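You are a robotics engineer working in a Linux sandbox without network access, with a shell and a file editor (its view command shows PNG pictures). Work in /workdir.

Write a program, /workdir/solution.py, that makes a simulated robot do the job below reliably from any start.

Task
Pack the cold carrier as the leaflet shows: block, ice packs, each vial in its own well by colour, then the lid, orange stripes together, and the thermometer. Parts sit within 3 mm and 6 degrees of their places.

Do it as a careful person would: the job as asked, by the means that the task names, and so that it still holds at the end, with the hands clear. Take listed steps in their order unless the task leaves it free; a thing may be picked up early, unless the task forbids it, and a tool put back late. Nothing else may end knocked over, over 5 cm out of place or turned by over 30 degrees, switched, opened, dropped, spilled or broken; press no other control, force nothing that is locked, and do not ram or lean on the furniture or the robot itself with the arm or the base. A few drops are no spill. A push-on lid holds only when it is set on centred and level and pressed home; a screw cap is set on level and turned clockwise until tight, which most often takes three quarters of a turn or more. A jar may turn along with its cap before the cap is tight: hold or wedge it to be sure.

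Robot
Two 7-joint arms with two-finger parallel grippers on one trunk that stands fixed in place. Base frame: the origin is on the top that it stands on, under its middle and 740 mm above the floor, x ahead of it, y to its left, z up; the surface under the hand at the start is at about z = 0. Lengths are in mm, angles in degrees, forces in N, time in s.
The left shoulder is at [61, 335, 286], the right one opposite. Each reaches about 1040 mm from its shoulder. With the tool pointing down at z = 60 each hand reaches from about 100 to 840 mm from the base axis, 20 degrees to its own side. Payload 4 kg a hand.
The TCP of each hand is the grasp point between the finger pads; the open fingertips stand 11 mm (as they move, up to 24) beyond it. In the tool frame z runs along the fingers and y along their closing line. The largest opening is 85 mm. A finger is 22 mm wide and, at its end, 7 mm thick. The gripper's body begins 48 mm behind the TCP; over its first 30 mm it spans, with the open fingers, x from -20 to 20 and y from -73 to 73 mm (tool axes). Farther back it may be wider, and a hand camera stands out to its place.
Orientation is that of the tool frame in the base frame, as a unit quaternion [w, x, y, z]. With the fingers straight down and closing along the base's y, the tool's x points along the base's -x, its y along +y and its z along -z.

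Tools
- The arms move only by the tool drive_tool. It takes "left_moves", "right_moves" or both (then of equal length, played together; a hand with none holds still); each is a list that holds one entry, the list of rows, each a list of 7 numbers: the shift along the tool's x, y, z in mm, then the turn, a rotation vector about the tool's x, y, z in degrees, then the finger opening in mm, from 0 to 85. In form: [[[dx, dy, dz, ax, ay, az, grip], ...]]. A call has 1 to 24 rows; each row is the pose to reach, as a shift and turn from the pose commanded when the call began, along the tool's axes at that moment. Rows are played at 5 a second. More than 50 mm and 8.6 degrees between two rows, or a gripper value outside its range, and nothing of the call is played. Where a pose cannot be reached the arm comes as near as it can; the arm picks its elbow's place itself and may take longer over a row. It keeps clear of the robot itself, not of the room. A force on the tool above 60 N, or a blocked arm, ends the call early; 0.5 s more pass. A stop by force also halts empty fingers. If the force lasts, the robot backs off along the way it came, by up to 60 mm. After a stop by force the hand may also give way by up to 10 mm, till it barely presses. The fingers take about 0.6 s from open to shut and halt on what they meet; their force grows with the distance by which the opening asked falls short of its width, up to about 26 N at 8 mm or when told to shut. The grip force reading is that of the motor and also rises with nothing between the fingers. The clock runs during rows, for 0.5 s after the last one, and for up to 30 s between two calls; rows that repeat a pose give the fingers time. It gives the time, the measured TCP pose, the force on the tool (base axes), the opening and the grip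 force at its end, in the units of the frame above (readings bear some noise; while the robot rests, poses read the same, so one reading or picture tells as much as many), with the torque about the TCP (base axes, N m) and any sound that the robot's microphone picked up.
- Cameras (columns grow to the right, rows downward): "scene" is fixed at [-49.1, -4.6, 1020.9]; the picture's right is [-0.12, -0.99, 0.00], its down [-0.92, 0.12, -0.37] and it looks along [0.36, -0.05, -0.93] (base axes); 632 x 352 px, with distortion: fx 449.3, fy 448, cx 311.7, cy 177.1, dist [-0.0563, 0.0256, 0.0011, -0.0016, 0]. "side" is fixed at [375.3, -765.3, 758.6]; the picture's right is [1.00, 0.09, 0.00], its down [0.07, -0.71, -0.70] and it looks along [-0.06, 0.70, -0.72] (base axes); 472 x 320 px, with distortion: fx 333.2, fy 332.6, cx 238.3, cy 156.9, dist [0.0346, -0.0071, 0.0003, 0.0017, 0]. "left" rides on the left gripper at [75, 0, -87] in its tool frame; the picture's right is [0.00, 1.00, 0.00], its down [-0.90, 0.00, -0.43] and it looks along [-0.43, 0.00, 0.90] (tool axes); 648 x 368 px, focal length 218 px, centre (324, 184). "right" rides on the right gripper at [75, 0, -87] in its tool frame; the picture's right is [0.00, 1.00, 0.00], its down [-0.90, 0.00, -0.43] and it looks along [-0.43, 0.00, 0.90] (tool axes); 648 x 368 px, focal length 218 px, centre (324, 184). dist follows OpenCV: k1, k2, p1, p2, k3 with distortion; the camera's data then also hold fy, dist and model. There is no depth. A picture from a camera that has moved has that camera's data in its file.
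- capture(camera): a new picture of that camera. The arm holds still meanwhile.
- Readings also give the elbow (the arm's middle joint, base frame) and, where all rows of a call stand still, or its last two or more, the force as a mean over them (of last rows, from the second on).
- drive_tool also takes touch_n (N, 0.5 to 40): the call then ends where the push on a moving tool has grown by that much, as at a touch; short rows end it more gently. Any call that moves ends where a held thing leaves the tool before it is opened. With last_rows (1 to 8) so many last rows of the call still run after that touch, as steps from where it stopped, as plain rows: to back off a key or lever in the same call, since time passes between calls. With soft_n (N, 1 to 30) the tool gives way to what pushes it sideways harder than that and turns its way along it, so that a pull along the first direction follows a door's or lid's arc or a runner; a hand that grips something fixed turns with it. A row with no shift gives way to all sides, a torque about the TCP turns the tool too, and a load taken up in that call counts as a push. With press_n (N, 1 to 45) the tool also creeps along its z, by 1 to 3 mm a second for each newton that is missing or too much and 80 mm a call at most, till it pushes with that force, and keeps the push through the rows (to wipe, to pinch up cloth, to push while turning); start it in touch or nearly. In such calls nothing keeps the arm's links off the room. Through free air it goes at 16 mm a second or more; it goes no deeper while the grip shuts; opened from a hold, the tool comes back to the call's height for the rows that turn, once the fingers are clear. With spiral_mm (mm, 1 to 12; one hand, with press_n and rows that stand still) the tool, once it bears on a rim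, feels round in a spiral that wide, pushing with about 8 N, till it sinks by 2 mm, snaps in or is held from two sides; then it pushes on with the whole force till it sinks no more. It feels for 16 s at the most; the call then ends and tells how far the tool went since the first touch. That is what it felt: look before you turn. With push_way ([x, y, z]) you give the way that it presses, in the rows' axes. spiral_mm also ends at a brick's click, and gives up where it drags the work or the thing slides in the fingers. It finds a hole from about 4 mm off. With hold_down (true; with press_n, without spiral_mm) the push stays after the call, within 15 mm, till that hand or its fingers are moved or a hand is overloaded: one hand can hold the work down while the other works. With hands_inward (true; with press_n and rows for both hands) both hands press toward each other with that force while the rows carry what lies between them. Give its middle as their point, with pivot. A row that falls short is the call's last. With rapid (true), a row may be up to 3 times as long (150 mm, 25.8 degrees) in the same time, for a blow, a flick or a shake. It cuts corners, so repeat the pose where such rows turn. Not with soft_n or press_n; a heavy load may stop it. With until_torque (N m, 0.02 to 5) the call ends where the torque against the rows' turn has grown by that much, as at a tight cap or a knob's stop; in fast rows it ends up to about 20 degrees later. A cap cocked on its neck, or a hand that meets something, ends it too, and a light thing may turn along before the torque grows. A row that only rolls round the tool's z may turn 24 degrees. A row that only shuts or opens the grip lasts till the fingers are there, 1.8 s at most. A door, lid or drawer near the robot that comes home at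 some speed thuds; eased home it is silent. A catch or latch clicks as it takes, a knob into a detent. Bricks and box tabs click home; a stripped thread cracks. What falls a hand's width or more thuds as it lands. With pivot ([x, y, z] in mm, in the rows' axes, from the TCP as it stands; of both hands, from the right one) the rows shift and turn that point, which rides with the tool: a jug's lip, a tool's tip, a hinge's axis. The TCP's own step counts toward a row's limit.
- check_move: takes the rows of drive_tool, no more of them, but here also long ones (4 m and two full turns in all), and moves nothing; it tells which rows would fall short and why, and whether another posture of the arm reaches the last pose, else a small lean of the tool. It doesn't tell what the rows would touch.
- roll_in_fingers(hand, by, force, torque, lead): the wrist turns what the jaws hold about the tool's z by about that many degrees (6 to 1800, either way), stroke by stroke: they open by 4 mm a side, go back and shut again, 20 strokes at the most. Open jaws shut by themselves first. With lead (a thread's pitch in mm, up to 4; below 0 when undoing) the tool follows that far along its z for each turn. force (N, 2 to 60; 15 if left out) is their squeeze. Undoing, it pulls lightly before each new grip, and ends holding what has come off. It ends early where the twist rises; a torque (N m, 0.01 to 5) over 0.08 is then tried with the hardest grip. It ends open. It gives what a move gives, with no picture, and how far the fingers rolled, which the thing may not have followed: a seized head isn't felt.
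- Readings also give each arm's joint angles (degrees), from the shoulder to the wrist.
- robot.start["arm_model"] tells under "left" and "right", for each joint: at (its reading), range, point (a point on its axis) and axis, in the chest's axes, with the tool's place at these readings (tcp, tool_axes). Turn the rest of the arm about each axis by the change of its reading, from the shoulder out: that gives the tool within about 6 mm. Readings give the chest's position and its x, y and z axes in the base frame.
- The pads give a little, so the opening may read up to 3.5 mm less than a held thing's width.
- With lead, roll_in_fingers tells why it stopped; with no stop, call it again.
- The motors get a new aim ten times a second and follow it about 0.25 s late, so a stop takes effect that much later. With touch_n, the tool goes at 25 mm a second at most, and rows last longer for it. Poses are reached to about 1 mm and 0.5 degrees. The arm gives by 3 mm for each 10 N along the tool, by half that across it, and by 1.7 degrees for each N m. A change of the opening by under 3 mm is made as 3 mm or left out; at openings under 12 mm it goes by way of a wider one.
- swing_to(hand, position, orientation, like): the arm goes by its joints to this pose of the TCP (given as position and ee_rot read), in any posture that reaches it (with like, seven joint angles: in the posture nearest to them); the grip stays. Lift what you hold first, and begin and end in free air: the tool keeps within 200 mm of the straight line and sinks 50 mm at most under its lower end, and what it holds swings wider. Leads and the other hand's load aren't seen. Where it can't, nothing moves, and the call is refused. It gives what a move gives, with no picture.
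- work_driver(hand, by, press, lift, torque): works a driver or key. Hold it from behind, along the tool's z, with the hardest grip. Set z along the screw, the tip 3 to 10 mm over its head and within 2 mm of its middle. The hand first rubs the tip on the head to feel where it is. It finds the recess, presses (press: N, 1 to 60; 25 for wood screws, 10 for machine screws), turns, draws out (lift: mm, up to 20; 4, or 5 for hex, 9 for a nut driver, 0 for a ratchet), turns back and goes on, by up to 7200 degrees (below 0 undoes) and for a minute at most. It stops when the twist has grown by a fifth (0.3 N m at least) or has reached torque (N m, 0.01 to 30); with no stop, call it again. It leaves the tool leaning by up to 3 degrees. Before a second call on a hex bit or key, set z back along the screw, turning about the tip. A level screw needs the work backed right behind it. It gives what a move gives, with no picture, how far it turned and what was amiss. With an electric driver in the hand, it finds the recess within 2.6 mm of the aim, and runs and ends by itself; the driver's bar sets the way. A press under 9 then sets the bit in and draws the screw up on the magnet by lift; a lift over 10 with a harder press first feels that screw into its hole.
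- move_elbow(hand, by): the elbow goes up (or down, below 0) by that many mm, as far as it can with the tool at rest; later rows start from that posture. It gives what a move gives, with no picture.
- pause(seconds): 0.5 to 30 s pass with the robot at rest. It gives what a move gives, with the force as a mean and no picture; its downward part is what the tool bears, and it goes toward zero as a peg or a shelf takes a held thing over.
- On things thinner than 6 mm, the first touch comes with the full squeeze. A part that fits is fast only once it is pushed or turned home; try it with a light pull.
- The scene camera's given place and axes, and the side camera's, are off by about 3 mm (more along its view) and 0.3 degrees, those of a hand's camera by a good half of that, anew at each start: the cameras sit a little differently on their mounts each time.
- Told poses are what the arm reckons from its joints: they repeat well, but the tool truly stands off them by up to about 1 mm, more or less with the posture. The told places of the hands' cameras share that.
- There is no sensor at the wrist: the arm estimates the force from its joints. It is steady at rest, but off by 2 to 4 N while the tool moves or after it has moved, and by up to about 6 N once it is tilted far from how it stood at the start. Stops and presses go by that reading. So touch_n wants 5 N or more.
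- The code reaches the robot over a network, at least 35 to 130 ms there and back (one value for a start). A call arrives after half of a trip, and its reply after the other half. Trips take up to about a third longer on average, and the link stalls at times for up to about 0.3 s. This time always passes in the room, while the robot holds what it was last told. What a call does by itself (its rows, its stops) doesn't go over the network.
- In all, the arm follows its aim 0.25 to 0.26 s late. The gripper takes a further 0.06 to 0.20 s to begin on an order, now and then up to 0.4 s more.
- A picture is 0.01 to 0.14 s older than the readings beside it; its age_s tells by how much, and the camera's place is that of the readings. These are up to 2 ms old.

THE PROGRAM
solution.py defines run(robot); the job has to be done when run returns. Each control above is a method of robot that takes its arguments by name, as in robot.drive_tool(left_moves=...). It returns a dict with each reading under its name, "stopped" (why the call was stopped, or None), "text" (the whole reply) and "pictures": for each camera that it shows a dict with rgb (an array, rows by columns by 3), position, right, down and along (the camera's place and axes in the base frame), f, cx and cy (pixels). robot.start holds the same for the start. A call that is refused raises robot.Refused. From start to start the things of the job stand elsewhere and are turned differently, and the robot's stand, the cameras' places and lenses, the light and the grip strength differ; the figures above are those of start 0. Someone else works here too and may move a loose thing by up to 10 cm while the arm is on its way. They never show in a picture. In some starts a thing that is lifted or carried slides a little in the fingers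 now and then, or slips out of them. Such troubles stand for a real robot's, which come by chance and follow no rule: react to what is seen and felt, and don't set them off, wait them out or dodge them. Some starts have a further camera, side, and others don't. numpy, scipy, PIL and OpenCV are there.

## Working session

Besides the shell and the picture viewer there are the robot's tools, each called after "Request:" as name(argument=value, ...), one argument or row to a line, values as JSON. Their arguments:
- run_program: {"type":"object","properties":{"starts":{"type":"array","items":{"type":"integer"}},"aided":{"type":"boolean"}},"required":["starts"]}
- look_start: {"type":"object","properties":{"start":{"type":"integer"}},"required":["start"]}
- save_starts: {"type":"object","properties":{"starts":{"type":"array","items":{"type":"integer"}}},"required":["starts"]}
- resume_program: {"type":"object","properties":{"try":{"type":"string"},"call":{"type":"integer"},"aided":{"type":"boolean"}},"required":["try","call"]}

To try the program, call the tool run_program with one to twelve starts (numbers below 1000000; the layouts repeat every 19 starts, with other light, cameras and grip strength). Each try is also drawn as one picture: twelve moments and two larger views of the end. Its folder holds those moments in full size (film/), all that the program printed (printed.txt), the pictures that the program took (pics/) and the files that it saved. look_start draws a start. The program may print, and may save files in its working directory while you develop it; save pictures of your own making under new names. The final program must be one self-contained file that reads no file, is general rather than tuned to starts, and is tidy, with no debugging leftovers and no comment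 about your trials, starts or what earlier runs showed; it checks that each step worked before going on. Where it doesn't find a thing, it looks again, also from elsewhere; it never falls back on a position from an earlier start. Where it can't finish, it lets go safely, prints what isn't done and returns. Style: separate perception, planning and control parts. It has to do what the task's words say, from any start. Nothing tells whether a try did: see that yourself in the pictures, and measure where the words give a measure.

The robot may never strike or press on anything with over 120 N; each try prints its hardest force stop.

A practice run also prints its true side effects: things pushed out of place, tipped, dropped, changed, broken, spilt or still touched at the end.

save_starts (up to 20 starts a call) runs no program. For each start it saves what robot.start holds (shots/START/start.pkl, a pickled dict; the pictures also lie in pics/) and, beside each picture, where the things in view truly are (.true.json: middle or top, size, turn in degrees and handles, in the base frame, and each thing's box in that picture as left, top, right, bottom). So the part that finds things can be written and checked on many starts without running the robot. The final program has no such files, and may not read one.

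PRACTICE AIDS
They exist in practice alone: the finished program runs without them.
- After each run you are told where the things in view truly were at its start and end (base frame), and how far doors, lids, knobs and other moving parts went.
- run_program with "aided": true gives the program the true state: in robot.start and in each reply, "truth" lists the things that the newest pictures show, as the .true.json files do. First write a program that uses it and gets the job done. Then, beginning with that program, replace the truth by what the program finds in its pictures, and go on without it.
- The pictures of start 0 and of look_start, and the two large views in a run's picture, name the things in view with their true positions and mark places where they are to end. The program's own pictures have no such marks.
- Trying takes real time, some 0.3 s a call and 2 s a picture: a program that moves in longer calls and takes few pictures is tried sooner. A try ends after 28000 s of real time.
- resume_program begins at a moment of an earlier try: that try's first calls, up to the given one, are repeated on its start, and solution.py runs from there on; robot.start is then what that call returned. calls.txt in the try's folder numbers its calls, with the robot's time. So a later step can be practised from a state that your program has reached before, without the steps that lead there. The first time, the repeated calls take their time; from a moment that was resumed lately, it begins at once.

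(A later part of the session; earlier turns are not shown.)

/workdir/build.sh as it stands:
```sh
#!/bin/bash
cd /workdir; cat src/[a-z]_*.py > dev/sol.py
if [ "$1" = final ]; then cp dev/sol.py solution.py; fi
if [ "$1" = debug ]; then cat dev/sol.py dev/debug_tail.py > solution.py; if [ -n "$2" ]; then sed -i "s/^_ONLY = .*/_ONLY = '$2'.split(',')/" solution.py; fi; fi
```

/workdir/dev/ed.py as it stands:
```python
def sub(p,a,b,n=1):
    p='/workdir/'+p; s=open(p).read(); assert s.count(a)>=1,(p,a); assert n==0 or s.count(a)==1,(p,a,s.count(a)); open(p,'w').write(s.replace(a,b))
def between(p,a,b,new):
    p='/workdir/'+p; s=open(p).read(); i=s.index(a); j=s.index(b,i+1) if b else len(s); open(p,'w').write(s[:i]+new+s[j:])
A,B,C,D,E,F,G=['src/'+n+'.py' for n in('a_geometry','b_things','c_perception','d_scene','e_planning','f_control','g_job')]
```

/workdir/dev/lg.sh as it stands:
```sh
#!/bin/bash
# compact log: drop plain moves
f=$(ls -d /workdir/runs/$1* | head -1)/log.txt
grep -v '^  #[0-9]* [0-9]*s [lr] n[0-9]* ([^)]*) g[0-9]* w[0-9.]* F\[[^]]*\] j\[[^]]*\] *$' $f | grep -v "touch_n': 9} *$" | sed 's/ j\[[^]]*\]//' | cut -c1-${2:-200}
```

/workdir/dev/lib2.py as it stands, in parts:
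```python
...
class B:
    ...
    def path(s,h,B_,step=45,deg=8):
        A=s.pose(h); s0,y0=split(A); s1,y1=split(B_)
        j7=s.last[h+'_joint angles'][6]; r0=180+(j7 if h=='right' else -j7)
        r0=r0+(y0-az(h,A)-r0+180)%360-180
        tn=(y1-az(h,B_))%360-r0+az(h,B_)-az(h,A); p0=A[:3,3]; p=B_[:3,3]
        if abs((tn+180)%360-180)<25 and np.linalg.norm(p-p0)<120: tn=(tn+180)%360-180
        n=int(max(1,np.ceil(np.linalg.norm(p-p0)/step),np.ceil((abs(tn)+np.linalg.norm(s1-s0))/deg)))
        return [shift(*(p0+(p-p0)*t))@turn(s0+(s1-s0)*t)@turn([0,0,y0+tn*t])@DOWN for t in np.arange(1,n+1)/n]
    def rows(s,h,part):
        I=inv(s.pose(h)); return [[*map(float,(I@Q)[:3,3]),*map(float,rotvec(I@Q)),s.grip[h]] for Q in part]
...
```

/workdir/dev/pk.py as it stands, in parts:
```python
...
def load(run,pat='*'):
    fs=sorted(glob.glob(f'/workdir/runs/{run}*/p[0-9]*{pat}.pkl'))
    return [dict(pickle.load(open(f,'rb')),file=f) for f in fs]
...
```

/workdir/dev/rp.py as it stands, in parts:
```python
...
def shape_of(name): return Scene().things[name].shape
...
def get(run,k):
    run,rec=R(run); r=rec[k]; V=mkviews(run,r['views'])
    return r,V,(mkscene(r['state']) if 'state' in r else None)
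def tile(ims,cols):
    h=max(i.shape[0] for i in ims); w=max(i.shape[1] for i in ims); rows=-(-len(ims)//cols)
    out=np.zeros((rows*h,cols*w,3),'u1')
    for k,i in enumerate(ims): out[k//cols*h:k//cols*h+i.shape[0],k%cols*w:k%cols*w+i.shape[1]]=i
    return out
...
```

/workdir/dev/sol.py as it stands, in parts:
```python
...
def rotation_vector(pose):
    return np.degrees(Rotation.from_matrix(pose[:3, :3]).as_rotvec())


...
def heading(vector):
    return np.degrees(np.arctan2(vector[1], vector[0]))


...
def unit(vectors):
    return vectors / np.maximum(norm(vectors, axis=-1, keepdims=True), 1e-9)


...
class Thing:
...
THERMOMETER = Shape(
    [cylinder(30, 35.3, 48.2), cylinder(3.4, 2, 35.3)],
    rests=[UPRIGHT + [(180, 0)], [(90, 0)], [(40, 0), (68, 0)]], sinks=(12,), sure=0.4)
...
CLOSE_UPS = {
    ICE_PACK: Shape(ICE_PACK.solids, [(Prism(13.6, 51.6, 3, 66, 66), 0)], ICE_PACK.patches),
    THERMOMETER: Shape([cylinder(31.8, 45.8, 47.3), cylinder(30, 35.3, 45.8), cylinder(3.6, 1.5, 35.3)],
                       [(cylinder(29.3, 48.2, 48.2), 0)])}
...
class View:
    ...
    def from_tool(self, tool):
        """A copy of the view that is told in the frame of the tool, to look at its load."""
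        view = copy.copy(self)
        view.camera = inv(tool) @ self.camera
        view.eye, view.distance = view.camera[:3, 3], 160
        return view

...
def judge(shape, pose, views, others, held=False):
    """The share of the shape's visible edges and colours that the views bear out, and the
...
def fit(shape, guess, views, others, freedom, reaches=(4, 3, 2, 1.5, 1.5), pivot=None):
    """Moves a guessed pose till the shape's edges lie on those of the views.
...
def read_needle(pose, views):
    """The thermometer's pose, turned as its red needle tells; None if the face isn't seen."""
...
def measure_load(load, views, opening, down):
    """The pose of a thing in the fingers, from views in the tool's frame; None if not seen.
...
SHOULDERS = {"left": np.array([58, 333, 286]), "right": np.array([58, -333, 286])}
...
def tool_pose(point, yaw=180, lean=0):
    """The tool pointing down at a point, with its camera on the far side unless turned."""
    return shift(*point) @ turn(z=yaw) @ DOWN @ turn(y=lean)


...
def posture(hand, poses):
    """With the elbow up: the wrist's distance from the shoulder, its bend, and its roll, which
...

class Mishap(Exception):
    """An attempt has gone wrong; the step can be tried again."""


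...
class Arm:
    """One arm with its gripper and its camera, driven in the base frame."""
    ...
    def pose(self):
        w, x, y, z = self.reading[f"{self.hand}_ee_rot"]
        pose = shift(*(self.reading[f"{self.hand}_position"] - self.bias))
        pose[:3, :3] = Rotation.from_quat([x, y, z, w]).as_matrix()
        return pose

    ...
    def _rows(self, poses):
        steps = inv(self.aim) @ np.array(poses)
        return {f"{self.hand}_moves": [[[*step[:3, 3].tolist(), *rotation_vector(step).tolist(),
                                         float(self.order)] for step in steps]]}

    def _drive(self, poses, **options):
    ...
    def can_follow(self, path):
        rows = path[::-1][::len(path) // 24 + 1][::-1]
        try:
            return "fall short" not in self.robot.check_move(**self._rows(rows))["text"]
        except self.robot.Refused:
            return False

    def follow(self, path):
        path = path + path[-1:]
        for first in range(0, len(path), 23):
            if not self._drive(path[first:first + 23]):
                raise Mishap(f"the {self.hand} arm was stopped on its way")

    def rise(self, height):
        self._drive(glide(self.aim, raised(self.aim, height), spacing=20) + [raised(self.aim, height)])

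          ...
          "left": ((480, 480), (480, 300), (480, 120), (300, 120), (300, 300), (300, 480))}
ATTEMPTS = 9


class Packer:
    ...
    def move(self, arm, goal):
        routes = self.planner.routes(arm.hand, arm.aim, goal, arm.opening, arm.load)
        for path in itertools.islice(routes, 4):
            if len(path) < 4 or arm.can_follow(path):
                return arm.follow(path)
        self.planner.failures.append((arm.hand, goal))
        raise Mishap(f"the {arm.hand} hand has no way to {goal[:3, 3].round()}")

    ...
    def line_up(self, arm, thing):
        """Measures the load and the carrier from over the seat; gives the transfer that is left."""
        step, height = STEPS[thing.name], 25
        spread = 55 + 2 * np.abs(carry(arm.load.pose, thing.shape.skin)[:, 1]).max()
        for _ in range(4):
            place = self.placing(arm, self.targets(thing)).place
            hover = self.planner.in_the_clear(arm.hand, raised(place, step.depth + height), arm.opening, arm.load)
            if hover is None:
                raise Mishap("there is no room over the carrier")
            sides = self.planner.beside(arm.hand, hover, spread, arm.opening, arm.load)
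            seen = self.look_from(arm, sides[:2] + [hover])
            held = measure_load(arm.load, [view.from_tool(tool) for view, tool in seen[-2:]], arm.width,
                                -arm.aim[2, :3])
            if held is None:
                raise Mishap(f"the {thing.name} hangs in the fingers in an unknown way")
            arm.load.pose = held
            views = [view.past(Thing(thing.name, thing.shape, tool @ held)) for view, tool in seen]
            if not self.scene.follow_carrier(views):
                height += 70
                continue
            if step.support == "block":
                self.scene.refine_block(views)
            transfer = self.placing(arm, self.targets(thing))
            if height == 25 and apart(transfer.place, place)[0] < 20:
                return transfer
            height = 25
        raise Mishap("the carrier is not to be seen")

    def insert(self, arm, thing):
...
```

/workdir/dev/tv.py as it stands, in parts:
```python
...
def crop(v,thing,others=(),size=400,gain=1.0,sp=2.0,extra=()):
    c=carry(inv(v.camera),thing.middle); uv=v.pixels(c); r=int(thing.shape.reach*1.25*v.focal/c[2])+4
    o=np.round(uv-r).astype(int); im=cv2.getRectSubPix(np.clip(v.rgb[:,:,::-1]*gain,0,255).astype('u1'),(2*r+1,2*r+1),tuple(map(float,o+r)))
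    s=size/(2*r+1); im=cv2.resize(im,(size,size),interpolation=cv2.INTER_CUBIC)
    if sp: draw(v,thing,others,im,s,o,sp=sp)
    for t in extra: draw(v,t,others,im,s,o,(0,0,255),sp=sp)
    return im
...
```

```bash
cd /workdir/dev; export OMP_NUM_THREADS=1; cat > /tmp/t.py <<'E'
import sys; sys.path.insert(0,'/workdir/dev')
from sol import *
import pickle
for s in range(0,24):
    st=pickle.load(open('/workdir/shots/%d/start.pkl'%s,'rb'))
    class Rb: start=st
    out=[]
    for h in ('left','right'):
        a=Arm(Rb,h); p=a.pose
        out.append('%s y%4.0f j%s roll %.0f'%(p[:3,3].round().astype(int),heading(-p[:,0]),np.round(st[h+'_joint angles']).astype(int),posture(h,p)[2]))
    print(s,*out)
print([j['range'] for j in st['arm_model']['right']['joints']] if 'joints' in st['arm_model']['right'] else st['arm_model']['right'])
print([k for k in st.keys()])
E
python3 /tmp/t.py; sed -n 1,200p lib2.py | grep -n -i "swing\|def " ; grep -v check ../runs/014_start10/log.txt | sed -n '1,200p' | grep " l n" | cut -c1-120
```

```text
0 [443 121 308] y  -0 j[  7  21 -31  84  11  78 142] roll 29 [ 446 -310  311] y  -0 j[-49  37 -89  92  37  88 138] roll 357
1 [422 448 354] y   0 j[  25   12   54   89   -9   84 -151] roll 343 [456 -56 261] y  -0 j[ 22  27 -20  81  10  73 137] roll 325
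2 [432 441 288] y  -0 j[   9   13   32   97   -7   72 -155] roll 344 [374  31 330] y  -0 j[ 48  23  -1  73   0  84 131] roll 311
3 [449 101 295] y  -0 j[ 13  22 -25  83  10  77 141] roll 31 [ 376 -264  350] y  -0 j[120 -30  74  98  29  91 132] roll 348
4 [456  61 364] y   0 j[ 30  23  -6  67   2  90 144] roll 35 [ 431 -333  310] y  -0 j[121 -41  79  98  40  91 136] roll 360
5 [444 118 259] y  -0 j[  5  24 -34  90  14  70 138] roll 29 [ 472 -270  325] y  -0 j[-37  33 -78  84  32  88 140] roll 351
6 [457  54 366] y   0 j[ 23  25 -20  65   8  91 139] roll 35 [ 378 -262  360] y  -0 j[120 -29  74  97  28  92 133] roll 348
7 [458  44 365] y   0 j[ 27  26 -16  64   7  91 139] roll 36 [ 438 -438  331] y   0 j[  31   17   64   91  -16   82 -146] roll 16
8 [490 571 263] y  -0 j[ -11   28   30   80  -14   75 -139] roll 331 [376   8 307] y  -0 j[ 47  22   1  80   0  79 134] roll 313
9 [452  83 300] y  -0 j[ 20  23 -19  80   8  78 141] roll 32 [ 408 -359  342] y  -0 j[112 -37  75  96  36  94 142] roll 4
10 [433 517 356] y  -0 j[  -2   15   34   82   -9   85 -144] roll 334 [375 -21 277] y  -0 j[ 42  20  -3  88   1  72 135] roll 316
11 [369  71 347] y  -0 j[ 28  13 -15  84   4  83 137] roll 40 [ 475 -265  316] y  -0 j[-36  33 -76  85  32  86 140] roll 351
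12 [462 553 275] y  -0 j[  -6   24   35   86  -14   75 -138] roll 331 [375  30 316] y  -0 j[ 49  23   1  75   0  82 132] roll 311
13 [445 114 281] y  -0 j[  8  23 -31  86  12  74 140] roll 29 [ 512 -360  268] y  -0 j[  35   31   63   88  -28   78 -150] roll 3
14 [430 616 268] y  -0 j[ -23   24   23   84  -10   73 -133] roll 323 [374  45 293] y   0 j[ 51  25   2  76  -1  78 131] roll 310
15 [369  73 358] y   0 j[ 27  13 -16  83   4  85 137] roll 40 [ 365 -280  356] y  -0 j[112 -28  71  99  26  90 136] roll 350
16 [441 132 342] y  -0 j[  7  18 -29  80   9  84 144] roll 28 [ 406 -216  354] y  -0 j[-24  12 -52  89  10  83 151] roll 341
17 [456  59 365] y  -0 j[ 24  24 -17  66   7  91 140] roll 35 [ 379 -261  357] y  -0 j[121 -29  75  97  28  91 133] roll 347
18 [452 504 302] y  -0 j[   2   19   36   88  -11   77 -145] roll 337 [376  12 357] y  -0 j[ 48  21   1  71   0  88 133] roll 313
19 [438 142 323] y   0 j[  4  18 -31  84   9  80 145] roll 27 [ 468 -276  267] y  -0 j[-40  40 -83  93  40  83 133] roll 352
20 [465 422 294] y  -0 j[  12   17   34   92  -10   75 -157] roll 348 [376  -9 280] y   0 j[ 44  21  -2  86   1  73 134] roll 315
21 [464 593 297] y  -0 j[ -15   25   29   78  -12   80 -136] roll 327 [376 -19 349] y  -0 j[ 43  18  -2  77   1  85 135] roll 315
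22 [448 105 319] y  -0 j[ 11  22 -28  80  10  81 141] roll 30 [ 465 -283  306] y  -0 j[-41  36 -83  89  36  87 137] roll 353
23 [542  42 283] y  -0 j[ 23  38 -17  59  11  85 142] roll 31 [ 419 -466  273] y  -0 j[  22   17   57  100  -15   71 -142] roll 20
{'at': [22.39, 17.0, 56.62, 100.11, -14.96, 70.96, -141.94], 'range': [[-175.0, 175.0], [-126.0, 126.0], [-175.0, 175.0], [2.0, 145.0], [-175.0, 175.0], [-117.0, 117.0], [-175.0, 175.0]], 'point': [[60.0, -330.0, -128.3], [62.0, -335.0, 0.0], [121.3, -317.4, 201.2], [181.6, -288.8, 400.9], [340.1, -405.0, 331.3], [419.1, -466.6, 296.8], [419.2, -466.5, 129.3]], 'axis': [[0.0, 0.0, 1.0], [-0.3809, 0.9246, 0.0], [-0.2703, -0.1114, -0.9563], [0.5288, 0.8129, -0.2441], [-0.7446, 0.5824, 0.3262], [0.616, 0.7877, -0.0002], [0.0001, 0.0001, 1.0]], 'slides': [False, False, False, False, False, False, False], 'tcp': [419.2, -466.5, -12.7], 'tool_axes': [[-1.0, -0.0006, 0.0001], [-0.0006, 1.0, -0.0001], [-0.0001, -0.0001, -1.0]]}
['stopped', 'text', 'time_s', 'left_position', 'left_ee_rot', 'left_ft_force', 'left_torque', 'left_gripper_width', 'left_grasp_force', 'left_joint angles', 'left_elbow', 'right_position', 'right_ee_rot', 'right_ft_force', 'right_torque', 'right_gripper_width', 'right_grasp_force', 'right_joint angles', 'right_elbow', 'chest position', 'chest axes', 'pictures', 'arm_model']
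3:def shift(x=0,y=0,z=0):
5:def turn(v):
7:def rotvec(T): return np.degrees(Rotation.from_matrix(T[:3,:3]).as_rotvec())
11:def ext(w): return np.sqrt(57.15**2-(w/2-5.8)**2)-32.8
12:def tool(p,yaw,lean=0): return shift(*p)@turn([0,0,yaw])@DOWN@turn([0,lean,0])
13:def split(T):
16:def az(h,T): d=T[:3,3]-309.5*T[:3,2]-SH[h]; return np.degrees(np.arctan2(d[1],d[0]))
18:    def __init__(s,robot):
20:    def pose(s,h):
22:    def path(s,h,B_,step=45,deg=8):
30:    def rows(s,h,part):
32:    def go(s,h,T,g=None,step=42,hold=0,quiet=False,**kw):
42:    def cap(s,c,name=None):
  #2 5s l n23 (334.3,558.3,355.7 l0 y-172) g85 w85.1 F[0, -1, 1] j[-24, 6, 18, 92, -2, 83, 34] 
  #3 7s l n4 (329.5,559.8,320.0 l0 y-180) g85 w85.1 F[-1, 0, 0] j[-25, 6, 17, 98, -2, 76, 43] 
  #26 27s l n7 (480.2,479.4,300.4 l0 y-180) g85 w85.1 F[-1, 0, 2] j[-12, 19, 11, 84, -4, 77, 23] 
  #29 29s l n6 (479.2,299.9,299.9 l0 y180) g85 w85.1 F[-1, 0, 0] j[7, 16, 4, 89, -1, 75, -2] 
  #32 31s l n6 (479.4,119.8,300.4 l0 y180) g85 w85.1 F[0, 0, 1] j[26, 23, -1, 79, 0, 78, -26] 
  #35 33s l n6 (300.1,120.6,300.4 l0 y180) g85 w85.1 F[1, -2, 1] j[34, 3, -7, 105, 0, 72, -41] 
  #38 35s l n6 (299.8,299.6,300.7 l0 y180) g85 w85.1 F[0, 0, 0] j[19, -8, 10, 115, 1, 73, -9] 
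  #41 37s l n6 (299.8,480.3,301.0 l0 y-180) g85 w85.1 F[0, -1, 0] j[4, -4, 35, 111, 2, 72, 29] 
  #44 67s l n11 (514.9,381.7,185.1 l10 y-178) g38 w37.7 F[0, 0, 0] j[12, 35, 30, 85, -15, 74, 19] 
  #46 68s l n3 (513.0,451.9,185.2 l10 y-178) g38 w37.7 F[-2, 0, 1] j[4, 37, 30, 83, -14, 75, 26] 
  #48 71s l n4 (500.7,451.2,141.4 l10 y-178) g38 w37.7 F[0, 0, 0] j[4, 38, 30, 89, -16, 67, 28] 
  #49 72s l n6 (500.0,451.9,127.9 l10 y-179) g38 w37.7 F[-1, 0, 2] j[3, 40, 29, 90, -17, 65, 28] {'touch_n': 9}
  #50 74s l n5 (500.7,451.7,116.6 l10 y-179) g38 w37.7 F[-1, 0, 1] j[3, 40, 29, 90, -17, 64, 29] {'touch_n': 9}
  #51 75s l n1 (500.9,451.5,116.8 l10 y-178) g0 w15.9 F[-1, -1, 1] j[4, 40, 29, 90, -17, 64, 28] 
  #53 81s l n23 (397.2,161.5,223.1 l4 y54) g0 w15.9 F[0, 0, -1] j[23, 12, -5, 109, 2, 55, 98] 
  #54 84s l n13 (349.8,24.7,177.2 l10 y-7) g0 w15.9 F[-1, 0, 0] j[39, 21, -17, 110, 19, 45, 120] 
  #57 87s l n11 (201.7,215.0,192.7 l10 y-7) g0 w15.9 F[-1, 0, 0] j[33, -15, -13, 143, 4, 44, 139] 
  #60 90s l n9 (370.7,193.5,178.2 l10 y-7) g0 w15.9 F[0, 1, 0] j[27, 9, 0, 126, 6, 37, 156] 
  #62 92s l n6 (369.3,191.7,165.6 l10 y-7) g0 w15.9 F[0, 0, 0] j[28, 10, 0, 127, 6, 34, 155] {'touch_n': 7}
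  #63 94s l n5 (369.8,191.2,155.5 l10 y-7) g0 w15.9 F[0, 0, 1] j[28, 11, 0, 128, 7, 32, 154] {'touch_n': 7}
  #64 95s l n9 (370.5,190.7,152.1 l10 y-7) g0 w15.9 F[-1, 0, 0] j[28, 12, 0, 128, 7, 31, 154] {'touch_n': 7} STOP row 4 
  #65 97s l n6 (371.2,189.6,151.6 l10 y-7) g0 w15.9 F[0, -3, 11] j[28, 12, 0, 128, 8, 30, 153] {'press_n': 12}
  #66 99s l n6 (370.6,192.3,142.7 l12 y-7) g0 w15.9 F[0, 0, 0] j[25, 12, -1, 131, 6, 26, 156] {'press_n': 12, 'spiral_mm
  #67 101s l n6 (370.7,192.3,142.7 l12 y-7) g0 w15.9 F[-5, 2, 19] j[26, 12, -1, 131, 6, 26, 156] {'press_n': 20}
  #68 103s l n6 (370.8,192.4,142.7 l12 y-7) g0 w15.9 F[-1, 0, 5] j[26, 12, -1, 131, 7, 26, 155] {'press_n': 4}
  #69 104s l n1 (370.6,192.8,140.6 l11 y-7) g30 w30.3 F[-1, 0, -1] j[25, 13, -1, 130, 6, 26, 156] 
  #70 105s l n4 (370.4,192.5,190.8 l11 y-7) g30 w30.3 F[0, 0, 0] j[24, 6, -2, 126, 4, 37, 158] 
  #71 107s l n4 (370.4,192.4,210.9 l11 y-7) g60 w60.3 F[0, 0, -1] j[23, 4, -3, 123, 4, 42, 158] 
  #73 108s l n3 (361.6,123.3,210.5 l11 y-7) g60 w60.3 F[0, 1, 0] j[32, 8, -7, 119, 9, 43, 142] 
  #115 120s l n6 (361.7,123.9,311.1 l11 y-7) g60 w60.3 F[0, 0, -1] j[30, 1, -8, 106, 6, 63, 147] 
```

```bash
cd /workdir; dev/lg.sh 014_start10 | sed -n '1,45p' | grep -v "check:"; sed -n 1,200p runs/014_start0/log.txt | grep -n "thermometer" | head -3; awk '/== pick right thermometer c9/,/== let_go/' runs/014_start0/log.txt | cut -c1-150
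```

```text
find[0] base ok 0.62/0.32 hint 0.00 [373.3,193.9,26.6 t0.1 y-7.0] err(0.3,0.9,0.6) true t0 y-7.0  1.6s
find[1] leaflet ok 0.67/0.33 hint 0.00 [665.6,149.9,110.2 t60.0 y-90.1]  0.9s
find[2] lid ok 0.77/0.18 hint 0.00 [497.6,451.8,62.2 t0.0 y-178.6] err(0.6,-0.2,-0.8) true t0 y-178.0  1.8s
find[3] first board ok 0.70/0.66 hint 0.00 [380.4,421.2,7.3 t0.2 y90.3]  2.7s
find[4] second board ok 0.66/0.34 hint 0.00 [379.0,-105.1,8.4 t0.1 y-89.1]  2.4s
find[5] block ok 0.68/0.36 hint 0.00 [454.8,-26.9,38.2 t0.0 y118.4] err(-0.2,0.1,1.2) true t0 y118.0  3.4s
find[6] first ice pack ok 0.63/0.60 hint 0.00 [300.6,370.9,38.6 t0.0 y-89.9] err(-0.4,0.9,1.6) true t0 y-90.0  1.9s
find[7] second ice pack ok 0.63/0.00 hint 0.00 [300.1,470.9,36.7 t0.0 y-89.8] err(0.1,0.9,-0.3) true t0 y-90.0  1.7s
find[8] green vial ok 0.51/0.00 hint 0.00 [416.1,-254.2,26.9 t0.0 y-2.1] err(-0.9,0.8,1.9) true t0 y-22.0  0.6s
find[9] red vial ok 0.59/0.00 hint 0.00 [287.9,-31.4,29.7 t0.0 y-3.7] err(-0.1,0.6,0.7) true t0 y-89.0  0.8s
find[10] yellow vial ok 0.51/0.00 hint 0.00 [363.7,-258.6,27.4 t0.0 y1.3] err(-0.3,0.4,2.4) true t0 y-147.0  0.6s
find[11] black vial ok 0.63/0.07 hint 0.00 [353.0,-30.3,29.9 t0.0 y-0.3] err(0.0,0.7,0.9) true t0 y-89.0  1.4s
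find[12] blue vial ok 0.62/0.40 hint 0.00 [354.0,-105.3,29.8 t0.0 y-1.8] err(-0.0,0.7,0.8) true t0 y-89.0  1.6s
find[13] thermometer ok 0.49/0.24 hint 0.00 [595.0,-78.5,16.9 t90.0 y5.4] err(0.0,0.5,0.9) true t90 y-86.0  3.5s
find[14] white vial ok 0.55/0.16 hint 0.00 [289.1,-106.3,30.2 t0.0 y2.8] err(0.1,0.7,1.2) true t0 y-89.0  1.6s
== carry_out lid
== inspect left lid  
find[15] lid ok 0.71/0.26 hint 0.71 [497.6,451.7,62.4 t0.0 y-178.6] err(0.6,-0.3,-0.6) true t0 y-178.0  0.6s
== pick left lid c64 pick(500.2,451.8,116.2 l10 y-179) place(370.6,194.1,142.3 l10 y-7) o38/30
== insert left lid
load[16] kept 0.69 slid 0.69 foot moved [ 0.2  0.1 -0.3] turn [-0.   0.1  0. ] [373.0,193.9,123.7 t0.2 y-7.3] err(-0.0,-0.1,-0.3) true t0 y-7.0 0.1s
find[17] base ok 0.47/0.32 hint 0.47 [372.0,191.4,26.1 t0.1 y-7.0] err(-1.0,-1.6,0.1) true t0 y-7.0  0.4s
   place (369.1,191.6,142.1 l10 y-7)
  #62 92s l n6 (369.3,191.7,165.6 l10 y-7) g0 w15.9 F[0, 0, 0] {'touch_n': 7}
  #63 94s l n5 (369.8,191.2,155.5 l10 y-7) g0 w15.9 F[0, 0, 1] {'touch_n': 7}
  #64 95s l n9 (370.5,190.7,152.1 l10 y-7) g0 w15.9 F[-1, 0, 0] {'touch_n': 7} STOP row 4 (left hand): touch
  #65 97s l n6 (371.2,189.6,151.6 l10 y-7) g0 w15.9 F[0, -3, 11] {'press_n': 12}
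  #66 99s l n6 (370.6,192.3,142.7 l12 y-7) g0 w15.9 F[0, 0, 0] {'press_n': 12, 'spiral_mm': 4} STOP row 6 (left hand): it sank and bears again, or is held from two sides {'the left tool went since the
  #67 101s l n6 (370.7,192.3,142.7 l12 y-7) g0 w15.9 F[-5, 2, 19] {'press_n': 20}
  #68 103s l n6 (370.8,192.4,142.7 l12 y-7) g0 w15.9 F[-1, 0, 5] {'press_n': 4}
== let_go left 
== verify left lid
find[18] lid ok 0.70/0.00 hint 0.70 [373.1,191.9,88.3 t0.0 y-7.2] err(0.1,-1.1,-0.7) true t0 y-7.0  0.1s
== carry_out thermometer
!! MISHAP the left hand has no way to [330. 560. 320.]
== recover 
== carry_out thermometer
30:find[13] thermometer ok 0.60/0.00 hint 0.00 [462.0,-382.3,28.9 t0.0 y-8.8] err(-0.0,0.7,0.9) true t0 y-90.0  1.2s
61:== carry_out thermometer
63:== inspect right thermometer  
== pick right thermometer c9 pick(460.8,-383.2,62.5 l0 y-179) place(463.2,-29.0,138.0 l0 y-89) o54/46
  #81 115s r n5 (461.0,-383.1,87.9 l0 y-179) g54 w54.0 F[-1, -1, 1] j[-16, 32, -12, 112, 10, 38, -1] 
  #82 117s r n6 (460.9,-383.6,73.4 l0 y-179) g54 w54.0 F[-1, -2, 3] j[-16, 33, -11, 112, 10, 35, -1] {'touch_n': 9}
  #83 118s r n5 (461.2,-383.5,62.1 l0 y-179) g54 w54.0 F[-1, -1, 3] j[-15, 34, -10, 113, 11, 34, -2] {'touch_n': 9}
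  #84 120s r n1 (461.3,-383.6,62.4 l0 y-179) g0 w31.9 F[-1, -1, 3] j[-15, 34, -10, 113, 11, 34, -2] 
== insert right thermometer
  #86 125s r n20 (380.6,-29.5,196.9 l0 y-90) g0 w31.5 F[0, -2, 2] j[16, 30, -40, 96, 21, 62, 28] 
  #89 126s r n5 (547.0,-28.0,197.6 l0 y-90) g0 w31.5 F[-1, -2, 0] j[15, 45, -35, 66, 25, 75, 42] 
  #91 128s r n3 (462.8,-29.1,197.9 l0 y-90) g0 w31.5 F[0, -1, 0] j[14, 37, -38, 83, 24, 68, 35] 
load[20] kept 0.41 slid 0.44 foot moved [ 2.7 -0.1 -1.6] turn [ 0.   3.6 -0. ] [462.5,-28.4,164.4 t3.6 y0.4] err(-0.5,-0.4,0.4) true t0 y-8.0 0.1s
find[21] lid ok 0.79/0.42 hint 0.79 [408.5,-63.3,89.1 t0.0 y0.7] err(-0.5,-0.3,0.1) true t0 y1.0  0.9s
   place (464.2,-27.4,137.6 l4 y-89)
  #93 131s r n6 (464.7,-27.6,185.2 l3 y-89) g0 w31.5 F[-1, -2, 2] j[18, 39, -36, 82, 26, 70, 33] {'touch_n': 7}
  #94 132s r n4 (464.5,-27.7,175.7 l3 y-89) g0 w31.5 F[1, -2, 0] j[18, 40, -36, 82, 26, 69, 33] {'touch_n': 7}
  #95 136s r n18 (464.2,-27.1,136.9 l3 y-89) g0 w31.5 F[-1, -3, 1] j[19, 42, -34, 86, 28, 63, 31] {'touch_n': 7} STOP row 16 (right hand): touch
== let_go right 
```

```bash
cd /workdir/dev; export OMP_NUM_THREADS=1 OPENBLAS_NUM_THREADS=1; cat > /tmp/t.py <<'E'
import sys; sys.path.insert(0,'/workdir/dev')
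from rp import *
r,V,S=get('014_start0',20)
sh=CLOSE_UPS[THERMOMETER]
ims=[]
T=Thing(r['name'],shape_of(r['name']),r['pose']); p=measure_load(T,V,r['opening'],-r['tool'][2,:3])
pf=fit(sh,r['pose'],V,[],(3,1,3,.1,.1,.1))
print(np.round(r['pose'],2)); print(pf[:3,3],p[:3,3])
for q in (r['pose'],pf,p):
    print(judge(sh,q,V,[],True))
    ims.append(crop(V[-1],Thing('a',sh,q),[],660,gain=1.3,sp=1.5))
ims.append(crop(V[-1],Thing('a',sh,pf),[],660,gain=1.3,sp=0))
for q in (r['pose'],pf,p):
    n=read_needle(q,V); print(None if n is None else heading((r['tool']@n)[:,0]))
cv2.imwrite('/workdir/view/rp.png',tile(ims,2))
E
python3 /tmp/t.py
```

```text
[[-0.    1.    0.   -0.24]
 [ 1.    0.    0.    0.  ]
 [ 0.    0.   -1.   60.31]
 [ 0.    0.    0.    1.  ]]
[ 1.12074653 -0.08712339 58.16615241] [ 3.38744176 -0.15636965 58.80223479]
(np.float64(0.4192514428193668), np.float64(1.0), np.float64(825.1348571777344))
(np.float64(0.46501618832494296), np.float64(1.0), np.float64(817.2496032714844))
(np.float64(0.4790121136879045), np.float64(1.0), np.float64(826.5180053710938))
-6.880464221903065
-6.912335527227754
-5.4452514580019304
```

View /workdir/view/rp.png

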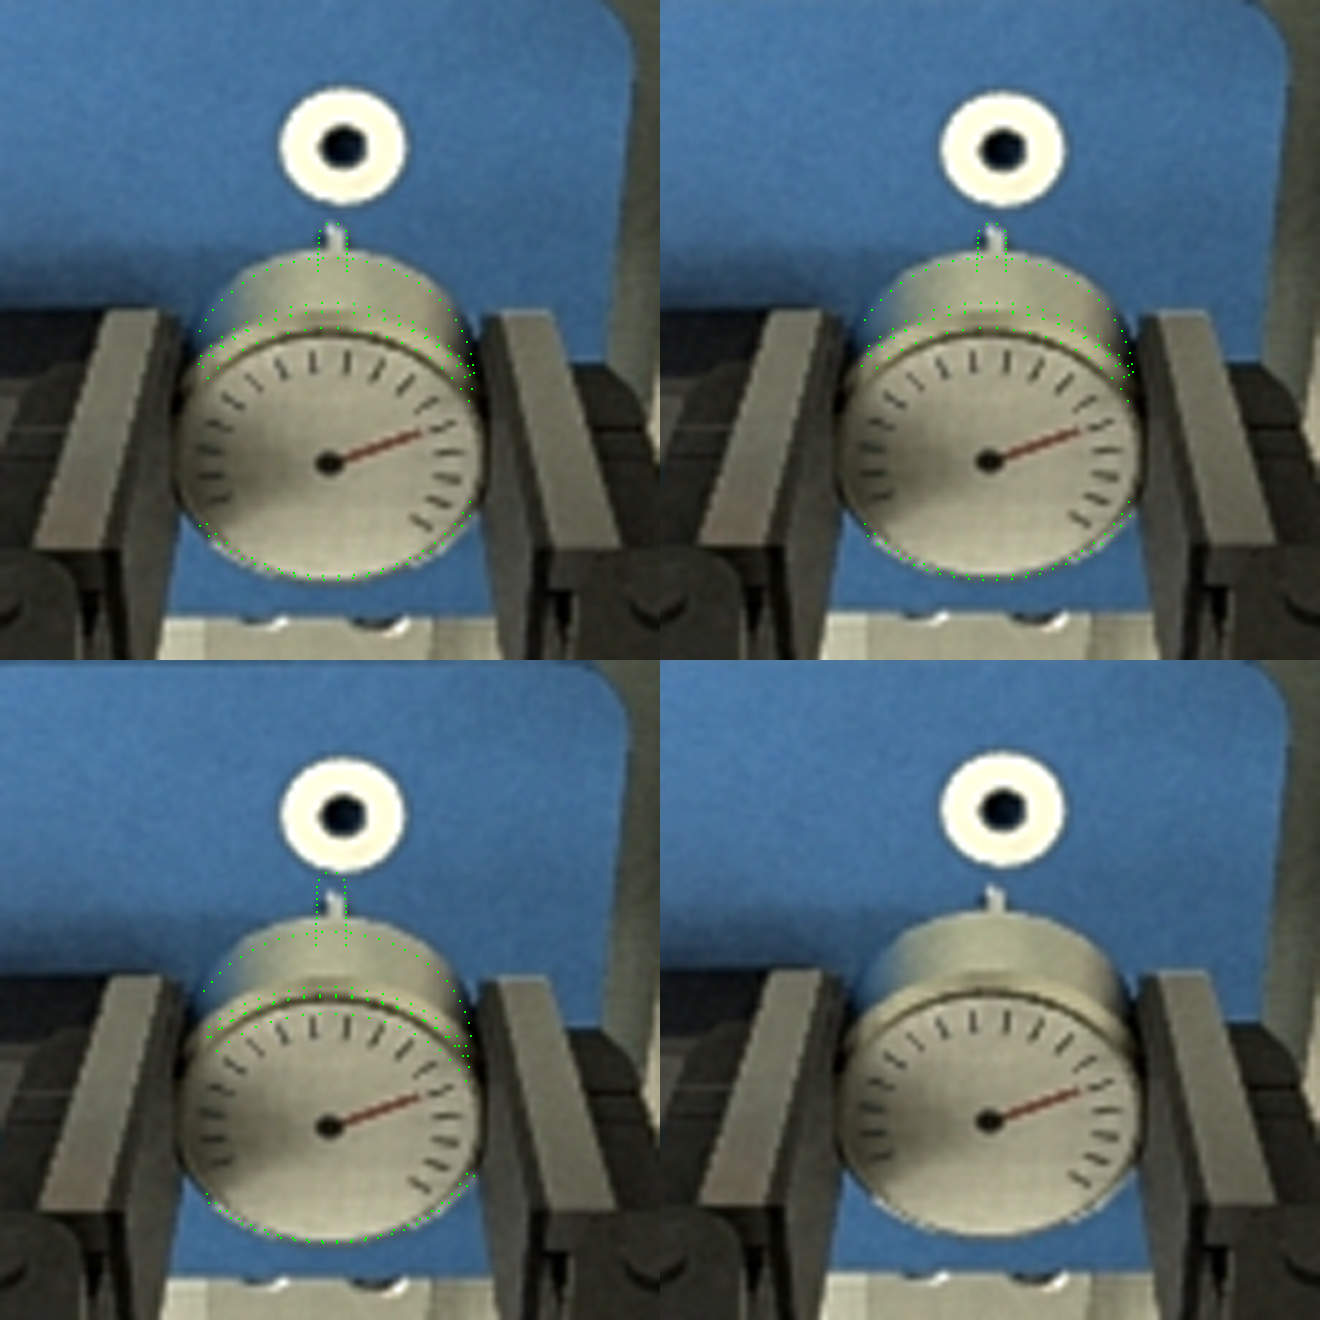

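```bash
cd /workdir/dev; export OMP_NUM_THREADS=1 OPENBLAS_NUM_THREADS=1; python3 - <<'E'
from ed import *
sub(F,'''        steps = inv(self.aim) @ np.array(poses)
        return {f"{self.hand}_moves": [[[*step[:3, 3].tolist(), *rotation_vector(step).tolist(),
                                         float(self.order)] for step in steps]]}
''','''        rows, turned = [], np.zeros(3)
        for step in inv(self.aim) @ np.array(poses):
            short = rotation_vector(step)
            turned = min(short, short - 360 * unit(short), key=lambda vector: norm(vector - turned))
            rows.append([*step[:3, 3].tolist(), *turned.tolist(), float(self.order)])
        return {f"{self.hand}_moves": [rows]}
''')
sub(F,'''    def rise(self, height):''','''    def swing(self, pose):
        """Goes by the joints to a pose high over the table, into a posture with the elbow up."""
        x, y, z, w = Rotation.from_matrix(pose[:3, :3]).as_quat().tolist()
        try:
            self.reading = self.robot.swing_to(hand=self.hand, position=pose[:3, 3].tolist(),
                                               orientation=[w, x, y, z], like=EASY_POSTURE)
        except self.robot.Refused as refusal:
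            raise Mishap(f"a swing was refused: {refusal}") from refusal
        self.aim = self.pose

    def rise(self, height):''')
sub(F,'''class Mishap(Exception):''','''EASY_POSTURE = [0, 5, 0, 95, 0, 80, 0]


class Mishap(Exception):''')
sub(G,'''        routes = self.planner.routes(arm.hand, arm.aim, goal, arm.opening, arm.load)
        for path in itertools.islice(routes, 4):
            if len(path) < 4 or arm.can_follow(path):
                return arm.follow(path)
''','''        """Takes a planned route; if the arm's posture bars them all, it changes its posture."""
        for last_try in (False, True):
            routes = self.planner.routes(arm.hand, arm.aim, goal, arm.opening, arm.load)
            for path in itertools.islice(routes, 4):
                if len(path) < 4 or arm.can_follow(path):
                    return arm.follow(path)
            if not last_try:
                arm.rise(max(0, SWING_HEIGHT - arm.aim[2, 3]))
                arm.swing(tool_pose((380, SHOULDERS[arm.hand][1], SWING_HEIGHT)))
''')
sub(G,"ATTEMPTS = 9\n","SWING_HEIGHT = 350\nATTEMPTS = 9\n")
sub(G,'''            held = measure_load(arm.load, [view.from_tool(tool) for view, tool in seen[-2:]], arm.width,
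                                -arm.aim[2, :3])
            if held is None:
                raise Mishap(f"the {thing.name} hangs in the fingers in an unknown way")
''','''            close = [view.from_tool(tool) for view, tool in seen[-2:]]
            held = measure_load(arm.load, close, arm.width, -arm.aim[2, :3])
            if held is None:
                raise Mishap(f"the {thing.name} hangs in the fingers in an unknown way")
            needle = read_needle(held, close) if thing.shape is THERMOMETER else None
            if needle is not None:
                held, thing.turn_known = needle, True
''')
E
cd ..; ./build.sh debug lid,thermometer
```

```text
(no output)
```

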